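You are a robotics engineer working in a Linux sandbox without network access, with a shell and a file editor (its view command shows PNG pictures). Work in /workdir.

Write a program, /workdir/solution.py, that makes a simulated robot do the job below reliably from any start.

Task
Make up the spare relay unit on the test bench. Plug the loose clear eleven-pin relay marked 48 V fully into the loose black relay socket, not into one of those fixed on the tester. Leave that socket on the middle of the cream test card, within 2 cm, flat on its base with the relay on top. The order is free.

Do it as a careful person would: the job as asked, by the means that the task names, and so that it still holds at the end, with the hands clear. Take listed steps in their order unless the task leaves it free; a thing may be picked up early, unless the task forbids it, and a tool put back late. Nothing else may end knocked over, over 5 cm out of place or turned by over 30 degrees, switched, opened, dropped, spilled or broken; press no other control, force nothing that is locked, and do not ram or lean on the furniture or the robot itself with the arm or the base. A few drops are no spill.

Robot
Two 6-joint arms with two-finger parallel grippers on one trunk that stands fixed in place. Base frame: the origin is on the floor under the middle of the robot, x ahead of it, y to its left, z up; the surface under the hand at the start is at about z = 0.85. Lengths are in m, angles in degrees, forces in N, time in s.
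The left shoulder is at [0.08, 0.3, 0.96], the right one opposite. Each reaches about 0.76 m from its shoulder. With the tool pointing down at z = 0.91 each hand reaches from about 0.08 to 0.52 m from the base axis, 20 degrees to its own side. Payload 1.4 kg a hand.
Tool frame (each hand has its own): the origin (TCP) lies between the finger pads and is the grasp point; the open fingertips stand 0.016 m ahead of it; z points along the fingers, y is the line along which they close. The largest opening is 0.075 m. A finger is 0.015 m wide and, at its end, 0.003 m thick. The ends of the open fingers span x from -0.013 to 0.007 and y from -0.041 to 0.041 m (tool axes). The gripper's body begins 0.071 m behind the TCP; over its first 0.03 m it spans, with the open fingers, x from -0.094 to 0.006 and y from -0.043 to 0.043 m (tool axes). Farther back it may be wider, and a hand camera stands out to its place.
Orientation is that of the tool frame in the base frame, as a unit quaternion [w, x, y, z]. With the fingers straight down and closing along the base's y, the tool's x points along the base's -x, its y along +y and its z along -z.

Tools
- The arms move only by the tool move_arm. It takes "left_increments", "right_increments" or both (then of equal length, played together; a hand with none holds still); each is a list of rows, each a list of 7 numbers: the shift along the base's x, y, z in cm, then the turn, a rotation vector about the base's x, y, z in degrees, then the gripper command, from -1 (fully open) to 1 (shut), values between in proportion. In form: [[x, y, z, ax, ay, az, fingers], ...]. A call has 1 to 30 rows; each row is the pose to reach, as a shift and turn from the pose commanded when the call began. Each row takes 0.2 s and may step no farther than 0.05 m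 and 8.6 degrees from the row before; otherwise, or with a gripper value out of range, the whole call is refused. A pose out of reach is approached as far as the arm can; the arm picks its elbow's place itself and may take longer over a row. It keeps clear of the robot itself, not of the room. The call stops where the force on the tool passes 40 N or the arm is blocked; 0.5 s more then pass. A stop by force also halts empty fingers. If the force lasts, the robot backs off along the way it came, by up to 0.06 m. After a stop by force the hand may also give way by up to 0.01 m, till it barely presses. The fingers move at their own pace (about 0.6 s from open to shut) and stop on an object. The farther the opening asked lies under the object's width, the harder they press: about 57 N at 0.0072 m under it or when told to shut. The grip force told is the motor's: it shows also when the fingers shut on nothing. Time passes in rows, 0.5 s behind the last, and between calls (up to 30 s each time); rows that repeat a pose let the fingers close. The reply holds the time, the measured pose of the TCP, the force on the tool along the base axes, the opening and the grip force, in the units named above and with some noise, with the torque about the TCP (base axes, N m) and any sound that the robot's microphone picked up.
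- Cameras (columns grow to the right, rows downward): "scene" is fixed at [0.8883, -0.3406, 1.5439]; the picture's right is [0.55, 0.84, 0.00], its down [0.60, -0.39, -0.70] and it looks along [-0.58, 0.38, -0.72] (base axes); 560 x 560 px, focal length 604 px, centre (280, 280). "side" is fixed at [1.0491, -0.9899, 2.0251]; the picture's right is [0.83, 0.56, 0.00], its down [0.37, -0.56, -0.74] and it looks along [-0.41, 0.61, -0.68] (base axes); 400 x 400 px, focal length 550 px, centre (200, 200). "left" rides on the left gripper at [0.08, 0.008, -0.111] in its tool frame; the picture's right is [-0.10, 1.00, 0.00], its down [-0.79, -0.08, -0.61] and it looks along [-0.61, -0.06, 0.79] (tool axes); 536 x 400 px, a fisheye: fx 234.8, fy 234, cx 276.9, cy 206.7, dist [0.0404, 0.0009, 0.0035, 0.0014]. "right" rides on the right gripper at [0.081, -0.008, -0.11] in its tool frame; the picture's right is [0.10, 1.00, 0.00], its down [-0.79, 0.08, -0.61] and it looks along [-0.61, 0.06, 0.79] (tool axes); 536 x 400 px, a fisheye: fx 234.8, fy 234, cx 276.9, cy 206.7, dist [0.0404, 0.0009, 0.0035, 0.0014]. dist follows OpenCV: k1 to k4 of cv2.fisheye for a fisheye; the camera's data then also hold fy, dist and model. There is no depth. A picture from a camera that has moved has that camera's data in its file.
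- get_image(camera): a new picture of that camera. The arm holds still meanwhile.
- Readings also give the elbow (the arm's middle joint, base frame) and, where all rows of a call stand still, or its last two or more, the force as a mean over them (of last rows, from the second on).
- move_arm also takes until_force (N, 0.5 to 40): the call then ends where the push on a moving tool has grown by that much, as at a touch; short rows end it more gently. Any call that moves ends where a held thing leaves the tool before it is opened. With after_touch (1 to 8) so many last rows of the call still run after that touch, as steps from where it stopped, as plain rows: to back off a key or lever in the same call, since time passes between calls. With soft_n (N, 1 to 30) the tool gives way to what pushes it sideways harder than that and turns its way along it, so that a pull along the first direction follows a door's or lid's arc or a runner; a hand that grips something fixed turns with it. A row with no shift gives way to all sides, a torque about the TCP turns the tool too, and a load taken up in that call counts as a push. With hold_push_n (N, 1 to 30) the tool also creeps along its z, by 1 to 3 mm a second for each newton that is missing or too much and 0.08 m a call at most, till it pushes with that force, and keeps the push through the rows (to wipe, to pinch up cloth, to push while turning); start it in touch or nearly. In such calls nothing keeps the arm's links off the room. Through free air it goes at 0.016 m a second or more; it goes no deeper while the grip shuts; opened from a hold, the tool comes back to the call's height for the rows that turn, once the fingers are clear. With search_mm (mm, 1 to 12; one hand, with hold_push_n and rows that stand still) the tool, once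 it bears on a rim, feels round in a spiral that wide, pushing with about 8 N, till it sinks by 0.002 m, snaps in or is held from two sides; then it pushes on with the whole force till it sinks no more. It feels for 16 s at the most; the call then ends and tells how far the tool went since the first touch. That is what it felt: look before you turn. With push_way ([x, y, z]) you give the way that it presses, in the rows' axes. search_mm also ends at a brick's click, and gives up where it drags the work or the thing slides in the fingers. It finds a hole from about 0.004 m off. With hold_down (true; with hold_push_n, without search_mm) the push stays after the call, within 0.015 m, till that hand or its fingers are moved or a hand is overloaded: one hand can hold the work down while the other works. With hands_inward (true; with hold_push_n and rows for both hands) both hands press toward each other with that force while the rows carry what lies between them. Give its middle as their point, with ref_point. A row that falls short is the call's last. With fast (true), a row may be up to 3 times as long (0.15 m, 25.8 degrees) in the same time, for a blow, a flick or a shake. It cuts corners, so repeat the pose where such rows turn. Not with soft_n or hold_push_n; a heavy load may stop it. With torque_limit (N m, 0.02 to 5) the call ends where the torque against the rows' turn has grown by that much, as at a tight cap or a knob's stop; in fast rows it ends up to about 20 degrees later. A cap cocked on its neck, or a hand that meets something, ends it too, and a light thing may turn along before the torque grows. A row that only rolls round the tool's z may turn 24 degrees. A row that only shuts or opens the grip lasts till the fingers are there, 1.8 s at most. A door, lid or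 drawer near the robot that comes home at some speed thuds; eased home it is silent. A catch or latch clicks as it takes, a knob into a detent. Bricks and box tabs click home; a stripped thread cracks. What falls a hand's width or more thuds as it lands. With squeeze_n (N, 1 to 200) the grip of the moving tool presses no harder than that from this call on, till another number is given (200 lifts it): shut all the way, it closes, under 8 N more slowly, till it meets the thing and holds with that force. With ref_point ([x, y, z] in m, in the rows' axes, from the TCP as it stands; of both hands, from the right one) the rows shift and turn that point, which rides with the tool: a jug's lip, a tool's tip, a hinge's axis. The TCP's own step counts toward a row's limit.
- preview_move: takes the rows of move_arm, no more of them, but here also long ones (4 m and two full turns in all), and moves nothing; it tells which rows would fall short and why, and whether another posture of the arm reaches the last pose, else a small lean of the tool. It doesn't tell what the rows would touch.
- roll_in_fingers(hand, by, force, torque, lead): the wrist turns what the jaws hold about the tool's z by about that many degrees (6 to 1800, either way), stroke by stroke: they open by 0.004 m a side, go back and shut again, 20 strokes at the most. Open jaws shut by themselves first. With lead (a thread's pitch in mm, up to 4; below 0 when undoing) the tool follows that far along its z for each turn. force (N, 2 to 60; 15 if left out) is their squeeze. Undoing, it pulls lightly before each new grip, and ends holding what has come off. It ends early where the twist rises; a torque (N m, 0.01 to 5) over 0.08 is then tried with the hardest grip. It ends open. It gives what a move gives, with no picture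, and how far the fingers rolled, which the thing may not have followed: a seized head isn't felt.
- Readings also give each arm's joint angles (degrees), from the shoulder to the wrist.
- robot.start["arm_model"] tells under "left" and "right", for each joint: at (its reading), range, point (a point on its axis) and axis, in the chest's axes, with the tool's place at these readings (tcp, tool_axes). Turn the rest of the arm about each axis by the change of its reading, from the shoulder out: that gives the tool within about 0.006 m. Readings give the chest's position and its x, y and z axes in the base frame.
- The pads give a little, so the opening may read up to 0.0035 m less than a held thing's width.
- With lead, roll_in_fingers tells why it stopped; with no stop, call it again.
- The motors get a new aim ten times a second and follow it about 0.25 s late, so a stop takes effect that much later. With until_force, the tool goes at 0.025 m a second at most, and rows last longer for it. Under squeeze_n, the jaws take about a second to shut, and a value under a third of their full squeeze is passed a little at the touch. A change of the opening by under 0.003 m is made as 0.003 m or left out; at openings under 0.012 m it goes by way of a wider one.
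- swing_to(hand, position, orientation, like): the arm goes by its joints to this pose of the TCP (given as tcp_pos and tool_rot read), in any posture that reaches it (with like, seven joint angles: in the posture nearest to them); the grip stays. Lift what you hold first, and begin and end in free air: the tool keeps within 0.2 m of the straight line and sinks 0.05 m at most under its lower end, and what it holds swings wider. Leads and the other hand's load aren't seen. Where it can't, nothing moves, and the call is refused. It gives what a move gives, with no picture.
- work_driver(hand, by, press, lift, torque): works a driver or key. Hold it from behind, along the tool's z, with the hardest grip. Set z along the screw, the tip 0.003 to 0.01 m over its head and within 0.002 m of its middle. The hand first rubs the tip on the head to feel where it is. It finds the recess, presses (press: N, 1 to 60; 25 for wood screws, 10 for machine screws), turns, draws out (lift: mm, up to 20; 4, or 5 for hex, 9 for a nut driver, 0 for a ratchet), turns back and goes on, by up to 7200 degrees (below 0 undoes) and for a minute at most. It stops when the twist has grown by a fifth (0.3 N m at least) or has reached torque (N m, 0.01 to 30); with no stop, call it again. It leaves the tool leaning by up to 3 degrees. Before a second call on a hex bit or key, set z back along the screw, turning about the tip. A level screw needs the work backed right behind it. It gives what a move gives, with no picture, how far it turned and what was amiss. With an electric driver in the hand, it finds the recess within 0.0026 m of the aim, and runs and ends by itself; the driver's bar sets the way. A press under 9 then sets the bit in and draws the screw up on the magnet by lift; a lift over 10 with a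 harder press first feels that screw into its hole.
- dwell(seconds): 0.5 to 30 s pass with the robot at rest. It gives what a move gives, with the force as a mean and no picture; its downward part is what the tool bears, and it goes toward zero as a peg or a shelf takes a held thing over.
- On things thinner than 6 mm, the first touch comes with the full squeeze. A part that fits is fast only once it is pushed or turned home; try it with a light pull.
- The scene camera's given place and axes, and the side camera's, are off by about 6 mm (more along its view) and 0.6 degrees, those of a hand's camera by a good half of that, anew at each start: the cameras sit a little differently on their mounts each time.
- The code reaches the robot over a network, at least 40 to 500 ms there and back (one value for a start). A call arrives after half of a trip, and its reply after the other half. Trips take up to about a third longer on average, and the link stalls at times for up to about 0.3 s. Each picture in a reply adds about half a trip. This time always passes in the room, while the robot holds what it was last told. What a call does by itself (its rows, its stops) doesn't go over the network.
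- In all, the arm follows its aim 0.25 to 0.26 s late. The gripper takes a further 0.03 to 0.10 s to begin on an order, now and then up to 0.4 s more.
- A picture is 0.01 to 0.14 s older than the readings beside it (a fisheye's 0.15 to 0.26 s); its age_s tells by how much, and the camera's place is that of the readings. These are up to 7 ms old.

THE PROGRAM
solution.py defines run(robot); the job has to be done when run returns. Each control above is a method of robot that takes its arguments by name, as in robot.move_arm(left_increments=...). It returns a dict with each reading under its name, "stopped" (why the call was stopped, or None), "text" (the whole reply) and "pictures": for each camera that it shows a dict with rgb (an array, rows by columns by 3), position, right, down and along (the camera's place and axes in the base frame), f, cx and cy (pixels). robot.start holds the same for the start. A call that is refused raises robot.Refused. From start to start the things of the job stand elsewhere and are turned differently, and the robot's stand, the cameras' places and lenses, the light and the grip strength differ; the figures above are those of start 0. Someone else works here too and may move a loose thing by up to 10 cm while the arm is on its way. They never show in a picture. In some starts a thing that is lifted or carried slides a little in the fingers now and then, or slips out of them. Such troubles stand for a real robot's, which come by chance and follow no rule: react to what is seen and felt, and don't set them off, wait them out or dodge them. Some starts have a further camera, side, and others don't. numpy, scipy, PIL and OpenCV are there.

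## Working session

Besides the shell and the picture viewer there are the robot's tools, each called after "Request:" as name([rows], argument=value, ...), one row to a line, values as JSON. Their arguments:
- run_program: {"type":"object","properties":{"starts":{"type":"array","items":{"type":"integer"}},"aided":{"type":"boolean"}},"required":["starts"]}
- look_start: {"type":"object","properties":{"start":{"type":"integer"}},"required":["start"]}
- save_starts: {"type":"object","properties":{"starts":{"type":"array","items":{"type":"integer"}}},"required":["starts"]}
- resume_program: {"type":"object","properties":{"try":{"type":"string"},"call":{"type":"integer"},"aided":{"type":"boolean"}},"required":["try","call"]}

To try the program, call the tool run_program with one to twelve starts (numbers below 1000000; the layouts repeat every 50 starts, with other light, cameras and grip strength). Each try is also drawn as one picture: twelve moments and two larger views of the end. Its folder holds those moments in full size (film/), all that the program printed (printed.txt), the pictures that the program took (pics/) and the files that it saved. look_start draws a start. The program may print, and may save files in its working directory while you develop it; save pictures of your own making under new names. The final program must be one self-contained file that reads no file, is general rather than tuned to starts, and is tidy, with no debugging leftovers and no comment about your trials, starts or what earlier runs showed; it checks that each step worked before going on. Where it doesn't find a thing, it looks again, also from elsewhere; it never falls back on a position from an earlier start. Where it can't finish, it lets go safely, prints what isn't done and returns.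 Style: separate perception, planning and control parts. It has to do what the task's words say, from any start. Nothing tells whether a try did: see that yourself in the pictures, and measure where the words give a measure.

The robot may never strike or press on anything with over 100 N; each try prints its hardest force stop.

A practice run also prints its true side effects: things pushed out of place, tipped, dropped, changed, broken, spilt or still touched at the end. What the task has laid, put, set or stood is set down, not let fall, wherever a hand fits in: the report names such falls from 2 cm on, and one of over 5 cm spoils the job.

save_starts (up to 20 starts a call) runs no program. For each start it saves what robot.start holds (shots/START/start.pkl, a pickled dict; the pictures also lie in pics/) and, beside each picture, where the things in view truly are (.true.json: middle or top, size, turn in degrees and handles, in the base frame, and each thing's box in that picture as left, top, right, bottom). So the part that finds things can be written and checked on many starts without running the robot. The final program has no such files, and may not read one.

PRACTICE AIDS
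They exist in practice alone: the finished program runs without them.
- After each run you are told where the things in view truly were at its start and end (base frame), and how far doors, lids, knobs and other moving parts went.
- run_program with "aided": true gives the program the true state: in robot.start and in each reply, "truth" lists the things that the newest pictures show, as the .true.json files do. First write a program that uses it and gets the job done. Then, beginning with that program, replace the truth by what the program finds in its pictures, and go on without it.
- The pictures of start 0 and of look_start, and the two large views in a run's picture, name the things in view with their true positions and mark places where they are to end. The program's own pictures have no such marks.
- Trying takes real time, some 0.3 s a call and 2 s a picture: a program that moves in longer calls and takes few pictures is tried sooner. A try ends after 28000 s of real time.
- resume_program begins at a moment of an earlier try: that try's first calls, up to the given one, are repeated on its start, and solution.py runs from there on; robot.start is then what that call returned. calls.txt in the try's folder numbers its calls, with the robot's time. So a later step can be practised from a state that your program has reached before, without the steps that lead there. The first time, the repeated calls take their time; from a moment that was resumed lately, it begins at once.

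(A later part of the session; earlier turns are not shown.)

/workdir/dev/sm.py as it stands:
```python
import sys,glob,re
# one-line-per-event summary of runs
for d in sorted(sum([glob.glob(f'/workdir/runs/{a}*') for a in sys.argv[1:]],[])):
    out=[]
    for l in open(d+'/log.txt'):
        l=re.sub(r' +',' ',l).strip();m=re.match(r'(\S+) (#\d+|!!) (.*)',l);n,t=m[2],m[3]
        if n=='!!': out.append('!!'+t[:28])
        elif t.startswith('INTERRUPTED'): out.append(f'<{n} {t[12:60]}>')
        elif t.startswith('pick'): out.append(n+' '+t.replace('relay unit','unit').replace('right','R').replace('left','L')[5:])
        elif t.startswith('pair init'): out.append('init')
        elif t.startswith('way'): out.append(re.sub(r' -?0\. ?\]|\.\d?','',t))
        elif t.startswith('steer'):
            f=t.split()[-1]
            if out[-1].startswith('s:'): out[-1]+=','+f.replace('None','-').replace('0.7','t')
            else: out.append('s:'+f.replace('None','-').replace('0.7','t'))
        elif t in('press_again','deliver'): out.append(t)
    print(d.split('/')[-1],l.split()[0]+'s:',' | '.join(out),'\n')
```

Request:
run_program(starts=[145,122], aided=true)

```text
start 145: the program ran to its end; ended at 568 s after 245 calls; force stops 0; side effects: none; picture: runs/041_start145/film.png
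truly, at the start (base frame, m): spare relay socket middle [0.492, 0.025, 0.862], turned -90.0 degrees; test card middle [0.461, -0.248, 0.85], turned -64.0 degrees; eleven-pin relay middle [0.411, 0.15, 0.867], turned -90.0 degrees; relay armature middle [0.385, 0.15, 0.865], slid to -0.0 (shut 0.0, open 0.002); ink pad middle [0.585, -0.41, 0.858], turned -90.0 degrees; rubber stamp middle [0.635, -0.308, 0.889], turned -75.0 degrees; red box middle [0.655, 0.225, 0.888], turned -90.0 degrees; green box middle [0.66, 0.45, 0.888], turned -90.0 degrees; dusting brush middle [0.61, -0.512, 0.858], turned 2.0 degrees; four-pole contactor middle [0.626, -0.085, 0.899], turned -87.0 degrees; contactor test plunger middle [0.62, 0.066, 0.935], slid to -0.0 (shut 0.0, open 0.004); scorched contactor middle [0.617, 0.06, 0.896], turned -86.0 degrees; overload relay middle [0.708, -0.156, 0.886], turned -98.0 degrees; black tray middle [0.665, -0.045, 0.864], turned -90.0 degrees; terminal screwdriver middle [0.665, 0.585, 0.865], turned -2.0 degrees; three-pole contactor middle [0.702, -0.015, 0.896], turned -96.0 degrees
truly, at the end (base frame, m): spare relay socket middle [0.461, -0.247, 0.862], turned -72.0 degrees; test card middle [0.461, -0.248, 0.85], turned -64.0 degrees; relay armature middle [0.461, -0.248, 0.92], slid to -0.0 (shut 0.0, open 0.002); eleven-pin relay middle [0.462, -0.247, 0.894], turned -72.0 degrees; ink pad middle [0.585, -0.41, 0.858], turned -90.0 degrees; rubber stamp middle [0.635, -0.308, 0.889], turned -75.0 degrees; red box middle [0.655, 0.225, 0.888], turned -90.0 degrees; contactor test plunger middle [0.62, 0.066, 0.935], slid to -0.0 (shut 0.0, open 0.004); four-pole contactor middle [0.626, -0.085, 0.899], turned -87.0 degrees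; scorched contactor middle [0.617, 0.06, 0.896], turned -86.0 degrees; green box middle [0.66, 0.45, 0.888], turned -90.0 degrees; overload relay middle [0.708, -0.156, 0.886], turned -98.0 degrees; dusting brush middle [0.61, -0.512, 0.858], turned 2.0 degrees; black tray middle [0.665, -0.045, 0.864], turned -90.0 degrees; contactor test plunger middle [0.706, -0.009, 0.935], slid to -0.0 (shut 0.0, open 0.004); three-pole contactor middle [0.702, -0.015, 0.896], turned -96.0 degrees
truly, parts that move: relay armature slides from 0 (shut) to 2 (open) mm: -0 at the start, -0 to -0 on the way, -0 at the end; contactor test plunger slides from 0 (shut) to 4 (open) mm: -0 at the start, -0 to -0 on the way, -0 at the end; relay tester main switch turns from 0 (shut) to 90 (open) degrees: 0 at the start, 0 to 0 on the way, 0 at the end; overload stop button slides from 0 (shut) to 2 (open) mm: -0 at the start, -0 to -0 on the way, -0 at the end; overload reset button slides from 0 (shut) to 2 (open) mm: -0 at the start, -0 to -0 on the way, -0 at the end; parcel scale tare button slides from 0 (shut) to 2 (open) mm: -0 at the start, -0 to -0 on the way, -0 at the end; relay tester test button slides from 0 (shut) to 3 (open) mm: -0 at the start, -0 to -0 on the way, -0 at the end; contactor tester test button slides from 0 (shut) to 3 (open) mm: -0 at the start, -0 to -0 on the way, -0 at the end
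The relay is plugged in and the unit stands on the middle of the test card.

start 122: the program ran to its end; ended at 469 s after 222 calls; force stops 0; side effects: none; picture: runs/041_start122/film.png
truly, at the start (base frame, m): spare relay socket middle [0.376, 0.089, 0.862], turned -90.0 degrees; test card middle [0.498, -0.228, 0.85], turned -121.0 degrees; relay armature middle [0.435, 0.2, 0.865], slid to -0.0 (shut 0.0, open 0.002); eleven-pin relay middle [0.461, 0.2, 0.867], turned -90.0 degrees; ink pad middle [0.65, -0.36, 0.858], turned -90.0 degrees; rubber stamp middle [0.7, -0.258, 0.889], turned -75.0 degrees; red box middle [0.705, 0.275, 0.888], turned -90.0 degrees; dusting brush middle [0.675, -0.462, 0.858], turned 2.0 degrees; scorched contactor middle [0.667, 0.11, 0.896], turned -86.0 degrees; green box middle [0.71, 0.5, 0.888], turned -90.0 degrees; four-pole contactor middle [0.676, -0.035, 0.899], turned -87.0 degrees; contactor test plunger middle [0.675, -0.029, 0.941], slid to -0.0 (shut 0.0, open 0.004); overload relay middle [0.758, -0.106, 0.886], turned -98.0 degrees; parcel scale tare button middle [0.604, -0.655, 0.869], slid to -0.0 (shut 0.0, open 0.002); parcel scale middle [0.69, -0.6, 0.859], turned -90.0 degrees; black tray middle [0.715, 0.005, 0.864], turned -90.0 degrees
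truly, at the end (base frame, m): spare relay socket middle [0.494, -0.227, 0.862], turned -76.0 degrees; test card middle [0.498, -0.228, 0.85], turned -121.0 degrees; relay armature middle [0.491, -0.228, 0.92], slid to -0.0 (shut 0.0, open 0.002); eleven-pin relay middle [0.494, -0.227, 0.894], turned -76.0 degrees; ink pad middle [0.65, -0.36, 0.858], turned -90.0 degrees; rubber stamp middle [0.7, -0.258, 0.889], turned -75.0 degrees; scorched contactor middle [0.667, 0.11, 0.896], turned -86.0 degrees; red box middle [0.705, 0.275, 0.888], turned -90.0 degrees; contactor test plunger middle [0.675, -0.029, 0.941], slid to -0.0 (shut 0.0, open 0.004); dusting brush middle [0.675, -0.462, 0.858], turned 2.0 degrees; four-pole contactor middle [0.676, -0.035, 0.899], turned -87.0 degrees; green box middle [0.71, 0.5, 0.888], turned -90.0 degrees; overload relay middle [0.758, -0.106, 0.886], turned -98.0 degrees
truly, parts that move: relay armature slides from 0 (shut) to 2 (open) mm: -0 at the start, -0 to -0 on the way, -0 at the end; contactor test plunger slides from 0 (shut) to 4 (open) mm: -0 at the start, -0 to -0 on the way, -0 at the end; parcel scale tare button slides from 0 (shut) to 2 (open) mm: -0 at the start, -0 to -0 on the way, -0 at the end; overload stop button slides from 0 (shut) to 2 (open) mm: -0 at the start, -0 to -0 on the way, -0 at the end; overload reset button slides from 0 (shut) to 2 (open) mm: -0 at the start, -0 to -0 on the way, -0 at the end; relay tester main switch turns from 0 (shut) to 90 (open) degrees: 0 at the start, 0 to 0 on the way, 0 at the end; relay tester test button slides from 0 (shut) to 3 (open) mm: -0 at the start, -0 to -0 on the way, -0 at the end; overload tester main switch turns from 0 (shut) to 90 (open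) degrees: 0 at the start, 0 to 0 on the way, 0 at the end
The relay is plugged in and the unit stands on the middle of the test card.
```

```bash
cd /workdir/dev && cp -r src src_041 && python sm.py 041; cat src/d_find.py
```

```text
041_start122 462.9s: #9 socket R h-1 l30 | #52 relay L h-1 l45 | init | s:-,-,t,t,1.5,3,6,9,12,15,18 | !!snap None | s:21 | way None | true [ 34 -252 | deliver | #166 unit R h74 l30 | way [ 3 -1 | true [ 4 -1 | way [ 3 -0 | true [ 4 -1 

041_start145 561.6s: #15 socket R h-3 l45 | #58 relay L h-3 l45 | init | s:-,-,-,t,t,1.5,3,6,9,12,15,18 | !!snap None | s:21 | way None | true [ -6 -241 | deliver | #175 unit R h75 l30 | way [-9 0 | true [-9 0 -2] | way [-0 -0 | true [ 0 -1 -1] | way [-1 0 | true [ 0 -1 



# ======================================================================================
# Perception: finding and tracking the things
# ======================================================================================

CELL = 0.004
MAP_X, MAP_Y = np.arange(0.22, 0.82, CELL), np.arange(-0.56, 0.56, CELL)
MAP_POINTS = np.dstack(np.broadcast_arrays(MAP_X[:, None], MAP_Y, BENCH_Z))

# Fitting stages: pixel size (m), subsamples, whether the background may be cluttered, rounds.
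ROUGH_FIT = [(0.002, 2, False, 8), (0.0012, 2, True, 8)]
FINE_FIT = [(0.0007, 2, True, 10)]
PAIR_FIT = [(0.0012, 2, True, 8), (0.0006, 3, True, 10)]
# Agreement of a thing's edges with the picture, from which it counts as ...
SURE = 0.7              # seen beyond doubt
STILL_THERE = 0.48      # seen where it is expected
GLIMPSED = 0.35         # seen between the fingers
# Credence of a thing that is looked for among others, from which it counts as ...
CERTAIN = 0.74          # needing no second look
FOUND = 0.66            # what it is taken for
DOUBTFUL = 0.5          # worth a look from another side
GLARE = 1.25
CARD_SEEN = 0.3
FARTHEST = 0.72         # how far ahead things are looked for
SEARCH = 0.06           # how far from its expected place a thing may seem to be at a first look


def cells(points):
    """Map indices of points."""
    return tuple(np.clip(np.round((points[..., i] - ticks[0]) / CELL).astype(int), 0, len(ticks) - 1)
                 for i, ticks in enumerate((MAP_X, MAP_Y)))


def apart(a, b):
    """Level distance between points."""
    return np.linalg.norm((a - b)[..., :2], axis=-1)


def among(point, points):
    return any(apart(point, other) < 0.05 for other in points)


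def paint(image, points, value):
    """Fill the hull of some points in a map."""
    return cv2.fillConvexPoly(image, cv2.convexHull(np.int32(np.column_stack(cells(points)[::-1]))), value)


def fixed(pose, shape=None):
    return Unknown(pose, 1e-6, 1e-4, shape)


class TopView:
    """A picture laid out flat on the bench, in colours relative to the bench top."""

    def __init__(self, picture):
        self.picture = picture
        rgb, self.seen = picture.sample(picture.pose.inv @ MAP_POINTS, 2)
        rgb = smooth(np.maximum(rgb, 1), 1)
        nearness = self.seen / np.linalg.norm(MAP_POINTS - picture.pose.p, axis=2) ** 2 + 1e-9
        lightness = np.minimum(rgb.mean(2), np.percentile(rgb.mean(2)[nearness >= nearness.mean()], 80))
        self.whites = np.average(rgb.reshape(-1, 3), 0, (nearness * lightness ** 4).ravel())
        for sigma in (40, 25, 15):
            self.image = np.float32(rgb / self.whites) @ TO_OPPONENT
            light, red, yellow = self.image[..., 0], *(self.image[..., i] / self.image[..., 0] for i in (1, 2))
            oddness = (np.log(light) / 0.35) ** 2 + (red ** 2 + yellow ** 2) / 0.07 ** 2
            self.whites = local_mean(rgb, np.float32(self.seen * np.exp(-oddness)), sigma)
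        self.dark = np.float32(self.seen * np.clip(1 - light, 0, 1))
        tint = (self.seen & (light > 0.6) & (abs(red) < 0.15) & (yellow < 0.38)) * np.maximum(yellow - 0.01, 0)
        self.cream = np.float32(tint / np.maximum(grown(tint, 3), 0.04))    # bright light washes the tint out
        self.bare = self.seen & (oddness < 2) | (tint > 0.06)

    def white(self, point):
        return self.whites[cells(point)]

    def shows(self, points):
        return self.picture.sample(self.picture.pose.inv @ np.reshape(points, (1, -1, 3)), 1)[1][0]

    def bare_round(self, outline):
        """How much of what shows round a thing is bare bench or card."""
        eye = self.picture.pose.p
        hidden = paint(np.zeros_like(self.dark), eye + (outline - eye) * (BENCH_Z - eye[2]) / (outline - eye)[:, 2:], 1)
        ring = grown(hidden, 7) > grown(hidden, 2)
        shown = self.shows(MAP_POINTS[ring])
        return self.bare[ring][shown].sum() / max(shown.sum(), 1)

    def steps(self):
        """How far out, at each place along the front, a stretch of bare bench follows a stretch of something else."""
        ahead, behind = (cv2.erode(np.uint8(mask[:, abs(MAP_Y) < 0.35]), np.ones((10, 1)), anchor=(0, row))
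                         for mask, row in ((self.bare, 0), (self.seen & ~self.bare, 9)))
        steps = ahead[2:] & behind[:-2]
        return MAP_X[1:-1][steps.argmax(0)][steps.any(0)]

    def dark_spots(self):
        """Small dark places on a light ground as (strength, point), the strongest first."""
        strength = smooth(self.dark, 3) - 1.3 * smooth(self.dark, 9) / (smooth(np.float32(self.seen), 9) + 1e-3)
        peaks = (strength == grown(strength, 5)) & (strength > 0.06)
        return sorted(zip(strength[peaks], MAP_POINTS[peaks]), key=lambda spot: -spot[0])

    def card(self, where=True, yaws=range(0, 180, 6), shown=0.5):
        """The cream rectangle of the card's size that stands out best, with at least the share `shown` in view."""
        offsets = np.dstack(np.indices((45, 45)) - 22) * CELL
        seen, gloom = np.float32(self.seen), np.clip(2 * self.dark - 0.8, 0, 1)
        cards = []
        for yaw in yaws:
            beyond = (abs(offsets @ turn('z', yaw)[:2, :2]) - CARD_SIZE / 2).max(2)
            inside, around = np.clip(0.5 - beyond / CELL, 0, 1), (beyond > CELL / 2) & (beyond < 0.018)
            means = [cv2.filter2D(image, -1, part) / np.maximum(cv2.filter2D(seen, -1, part), shown * part.sum())
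                     for image, part in ((self.cream - gloom, inside), (self.cream + 0.5 * gloom, np.float32(around)))]
            scores = smooth(means[0] - means[1], 0.7) * where
            peak = np.unravel_index(scores.argmax(), scores.shape)
            cards.append(Card(MAP_POINTS[peak], yaw, scores[peak]))
        return best(cards)


@dataclass(frozen=True)
class Card:
    middle: np.ndarray
    yaw: float
    score: float


@dataclass(frozen=True)
class Sighting:
    kind: Kind
    pose: Pose
    score: float = 1.0

    @property
    def centre(self):
        return self.pose @ self.kind.shape.centre

    @property
    def outline(self):
        return self.pose @ self.kind.shape.outline

    @property
    def settled(self):
        return Sighting(self.kind, self.kind.settled(self.pose))

    @property
    def level(self):
        """How much higher than the bench it seems to rest."""
        return self.centre[2] - self.settled.centre[2]


def edges(image, pixels, weights):
    return np.dstack([weight * slope for channel, weight in enumerate(weights)
                      for slope in np.gradient(smooth(image[..., channel].copy(), pixels))])


def agreement(patch, drawing, covered, scale, weights=(1,)):
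    """Correlation of a drawing's edges with the patch's, for every place the drawing can take in it."""
    pixels = max(scale / patch.distance / patch.step, 0.5)
    usable, region = 1 - grown(~patch.usable, pixels), grown(covered, 2 * pixels)
    seen = edges(patch.image, pixels, weights) * usable[..., None]
    drawn = edges(drawing, pixels, weights) * region[..., None]
    energy = (drawn ** 2).sum(2)
    product, seen_energy, drawn_energy = (cv2.matchTemplate(a, b, cv2.TM_CCORR) for a, b in (
        (seen, drawn), ((seen ** 2).sum(2), region), (usable, energy)))
    return product / np.sqrt(np.maximum(seen_energy, 0.2 * energy.sum()) * np.maximum(drawn_energy, 0.6 * energy.sum()))


def likeness(patch, camera, shape, pose, scale, ground=1.0):
    """A map of how well the shape suits each place in the patch; its middle is the patch's middle."""
    frame = patch.frame(camera)
    local = frame.inv @ pose
    local = local + (local @ shape.centre) * [-1, -1, 0]
    corners = local @ shape.outline
    half = min(int(abs(corners[:, :2] / corners[:, 2:]).max() / patch.step) + 4, patch.size // 2)
    rendering = Rendering(2 * half + 1, patch.step, [(shape, local)], 2)
    return agreement(patch, rendering.nominal(ground), rendering.cover[..., 0] < 0.5, scale)


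def slide(patch, camera, shape, pose, scale):
    """Shift a pose across the line of sight to where the shape suits the patch; the three best (agreement, pose)."""
    scores, frame = likeness(patch, camera, shape, pose, scale), patch.frame(camera)
    centre = frame.inv @ (pose @ shape.centre)
    peaks = sorted(np.argwhere(scores == grown(scores, 2)), key=lambda peak: -scores[tuple(peak)])[:3]
    shifts = [(peak[::-1] - len(scores) // 2) * patch.step * centre[2] - centre[:2] for peak in peaks]
    return [(scores[tuple(peak)], pose + frame.R[:, :2] @ shift) for peak, shift in zip(peaks, shifts)]


def support(view):
    """How well the edges of the view's things, as they are placed, agree with the picture."""
    patch = view.patch(0.0008)
    rendering = view.render(patch, 2)
    drawing = (Comparison(patch, rendering, False).predicted + rendering.nominal()) / 2
    return float(agreement(patch, drawing, rendering.cover[..., 0] < 0.5, 0.001)[0, 0])


def fit(top, kind, pose, schedule, shift=(0.012, 0.012, 0.008), angle=(2.5, 2.5, 12)):
    thing = Unknown(pose, shift, angle, kind.shape)
    view = View(top.picture, fixed(top.picture.pose), [thing], top.white(pose.p))
    adjust([view], schedule)
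    return Sighting(kind, thing.pose, support(view))


def best(sightings):
    return max(sightings, key=lambda sighting: sighting.score)


def on_bench(kind, pose, eye):
    """The pose moved along the line of sight until the thing touches the bench."""
    sight = pose @ kind.shape.centre - eye
    return pose + sight * (BENCH_Z - (pose @ kind.shape.outline)[:, 2].min()) / sight[2]


def detail(top, thing):
    """How well what shows within a thing's outline, colours and all, agrees with its model."""
    view = View(top.picture, fixed(top.picture.pose), [fixed(thing.pose, thing.kind.shape)], top.white(thing.pose.p))
    patch = view.patch(0.0008)
    rendering = view.render(patch, 2)
    inside = grown(rendering.cover[..., 0] > 0.05, max(0.003 / patch.distance / patch.step, 1)) == 0
    patch.usable &= inside
    return float(agreement(patch, rendering.nominal(), inside, 0.0007, (1, 1.5, 1.5))[0, 0])


def credence(top, thing, edge):
    """How far a sighting is to be believed: by its edges, its details and whether it lies free on the bench."""
    if (abs(thing.outline[:, 2].min() - BENCH_Z) > 0.03 or thing.centre[0] < edge - 0.02
            or top.shows(thing.outline).mean() < 0.8 or thing.score < STILL_THERE):
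        return 0
    return 0.45 * thing.score + 0.35 * detail(top, thing) + 0.2 * top.bare_round(thing.outline)


def right_way_round(top, thing):
    """The best fitting of the poses that have much the same outline."""
    pose, middle = thing.pose, thing.pose @ thing.kind.body.mean(0)
    twins = [pose] + [pose.turned(pose.R @ R @ pose.R.T, middle) for R in thing.kind.twins]
    return best(fit(top, thing.kind, twin, FINE_FIT) for twin in twins)


def recognise(top, spot, kinds):
    """The best account of what lies at a spot: which of the kinds, on which face, turned how."""
    camera = top.picture.pose
    patch = Patch(top.picture, camera, spot, 0.1 if UNIT in kinds else 0.075, 0.0022, top.white(spot))
    guesses = []
    for kind in kinds:
        for rest in kind.rests:
            turns = (turn('z', yaw) @ rest for yaw in range(0, 360, 18))
            poses = (on_bench(kind, Pose(spot - R @ kind.shape.centre, R), camera.p) for R in turns)
            slid = (slide(patch, camera, kind.shape, pose, 0.002)[0] for pose in poses)
            guesses.append(best(Sighting(kind, on_bench(kind, pose, camera.p), score) for score, pose in slid))
    guesses.sort(key=lambda guess: -guess.score)
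    found = best(fit(top, guess.kind, guess.pose, ROUGH_FIT) for guess in guesses[:5])
    return right_way_round(top, found) if found.score > STILL_THERE - 0.03 else found


def track(top, thing, reach, tilt):
    """A thing seen anew, within `reach` of where it is expected and turned by a few times `tilt` at most."""
    camera = top.picture.pose
    patch = Patch(top.picture, camera, thing.centre, 0.055 + reach, 0.0012, top.white(thing.centre))
    guesses = [pose for _, pose in slide(patch, camera, thing.kind.shape, thing.pose, 0.0012)
               if 0.003 < np.linalg.norm(pose.p - thing.pose.p) < reach]

    def refit(pose):
        lean = tilt if np.linalg.norm(pose.p - thing.pose.p) < 0.008 else max(tilt, 2)
        return fit(top, thing.kind, pose, ROUGH_FIT[1:] + FINE_FIT, reach / 3, (lean, lean, 3 * lean))

    stayed, moved = refit(thing.pose), map(refit, guesses)
    return best([stayed] + [seen for seen in moved if seen.score > stayed.score + 0.05])


def trusted(top, seen, expected):
    """From close by a thing shows only in part, so it takes a clear or a far better fit to believe it has moved."""
    return seen.score > np.clip(fit(top, expected.kind, expected.pose, []).score + 0.3, STILL_THERE, SURE)


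def front_edge(tops):
    """Where the bench begins; a fixed camera knows its place better than a hand's does, and so counts more."""
    steps = np.concatenate([np.repeat(top.steps(), 3 if top.picture.dist is None else 1) for top in tops])
    return np.median(steps) if len(steps) else MAP_X[0]


def likely_spots(tops, edge):
    """Points on the bench where something small and dark lies; first those near at hand that most views agree on."""
    views = [[(strength, point) for strength, point in top.dark_spots() if edge - 0.02 < point[0] < FARTHEST]
             for top in tops]

    def votes(point):
        return sum(max([strength for strength, other in view if among(point, [other])], default=0) for view in views)

    def promise(spot):
        strength, point = spot
        return strength + votes(point) - 6 * max(point[0] - edge - 0.2, 0)

    spots = sorted((spot for view in views for spot in view), key=promise, reverse=True)
    return [point for _, point in spots if votes(point) > 0.25][:14]


def things_near(top, spot, kinds, expected, edge):
    """What a close view may show round a spot; each thing is left out of the picture once it is found."""
    top.picture.glare, things = GLARE, []

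    def weigh(thing):
        score = credence(top, thing, edge) + 0.06 * any(apart(thing.centre, other.centre) < 0.1 for other in expected)
        if score > DOUBTFUL:
            things.append(Sighting(thing.kind, thing.pose, score))
        if score > FOUND:
            top.picture.hide(thing.outline, 1)
        return score > FOUND

    for thing in expected:
        if apart(thing.centre, spot) < 0.1:
            seen = track(top, thing, SEARCH, 2.5)
            if seen.score > SURE:
                weigh(right_way_round(top, seen))
    for _, point in [dark for dark in top.dark_spots() if apart(dark[1], spot) < 0.1][:3]:
        while top.shows(point).all() and weigh(recognise(top, point, kinds)):
            pass
    return things


def way_to_middle(top, pose, **card):
    """The shift from the unit, standing in this pose, to the middle of the card; None if it does not show nearby."""
    picture = copy.deepcopy(top.picture)
    picture.hide(pose @ UNIT.shape.outline, 1)
    picture.pose = picture.pose + (BENCH_Z - pose.p[2]) * UP
    seen = TopView(picture).card(apart(MAP_POINTS, pose.p) < 0.12, **card)
    return (seen.middle - pose.p) * [1, 1, 0] if seen.score > CARD_SEEN else None


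def camera_correction(top, tool, opening):
    """From the fingers in a hand camera's picture: what moves that camera, in tool axes, to its true place."""
    fingers = Unknown(tool, 0.003, 0.35, Shape(finger_solids(opening)))
    tips = tool @ np.array([(0, side * (opening / 2 + 0.012), 0.012) for side in (-1, 1)])
    adjust([View(top.picture, fixed(top.picture.pose), [fingers], top.white(tool.p), tips)],
           [(0.002, 2, False, 10), (0.0008, 2, True, 10)])
    return fingers.pose.inv @ tool


class Pair:
    """The held relay and the socket, followed by the holder's camera and by a watching one from two viewpoints.

    The two arms' readings disagree by more than the fit allows, so all poses are in the frame of the
    holder's readings, and the watcher's cameras are placed in it by way of the socket they see.
    """

    def __init__(self, watchers, sockets, relay):
        """`sockets` are as seen from each of the watcher's viewpoints, `relay` as seen by the holder."""
        self.sockets, self.socket, self.relay = sockets, sockets[0], relay
        self.up = sockets[0].R[:, 2]
        shifts, votes = (np.indices((61, 61, 61)).reshape(3, -1).T - 30) * 1.2 * MM, 0
        for top, socket in zip(watchers, sockets):
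            eye, centre = self.socket @ socket.inv @ top.picture.pose, relay @ RELAY.shape.centre
            patch = Patch(top.picture, eye, centre, 0.08, 0.001, top.white(socket.p))
            scores = likeness(patch, eye, RELAY.shape, relay, 0.0012, ground=0.6)
            places = patch.frame(eye).inv @ (centre + shifts)
            indices = (places[:, 1::-1] / places[:, 2:]).T / patch.step + len(scores) // 2
            votes = votes + map_coordinates(scores, indices, order=1)
        self.socket = self.socket + -shifts[votes.argmax()]

    def update(self, holder, watchers, relay, tool):
        """Fit both things to new top views, with the holder's tool in this pose; gives the poorest edge agreement."""
        things = [Unknown(self.socket, 0.008, 2.5, SOCKET.shape), fixed(relay, RELAY.shape)]
        views = []
        for top, socket in zip(watchers, self.sockets):
            to_watcher = socket @ self.socket.inv
            eye = Unknown(to_watcher.inv @ top.picture.pose, 0.008, 2.5)
            for solid in finger_solids(0.034, [np.sign((tool.inv @ eye.pose.p)[1])]):
                top.picture.hide(to_watcher @ (tool @ solid.corners), 2)
            views.append(View(top.picture, eye, things, top.white(socket.p)))
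        adjust(views, PAIR_FIT[:1])
        things[1] = Unknown(relay, 0.002, 1.5, RELAY.shape)
        adjust([View(holder.picture, fixed(holder.picture.pose), things, holder.white(relay.p)), *views], PAIR_FIT[1:])
        self.socket, self.relay = (thing.pose for thing in things)
        self.sockets = [view.picture.pose @ view.camera.pose.inv @ self.socket for view in views]
        return min(support(view) for view in views)

    @property
    def mouth(self):
        """The socket's axes, at the top of its bore."""
        return Pose(self.socket @ SOCKET_TOP, self.socket.R)

    @property
    def level_mouth(self):
        """The same for the socket flat on the bench, should it have been tipped a little."""
        R = self.socket.R @ Rotation.align_vectors([self.up @ self.sockets[0].R], [UP])[0].as_matrix()
        return Pose(self.socket.p + R @ SOCKET_TOP, R)

    @property
    def tip(self):
        """Where the end of the relay's spigot is, from the mouth."""
        return self.mouth.inv @ (self.relay @ SPIGOT_TIP)

    @property
    def gaps(self):
        """How high the corners of the relay's base plate stand over the socket."""
        corners = [(x, y, 0) for x in (-0.0175, 0.0175) for y in (-0.0175, 0.0175)]
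        return (self.mouth.inv @ (self.relay @ corners))[:, 2]
```

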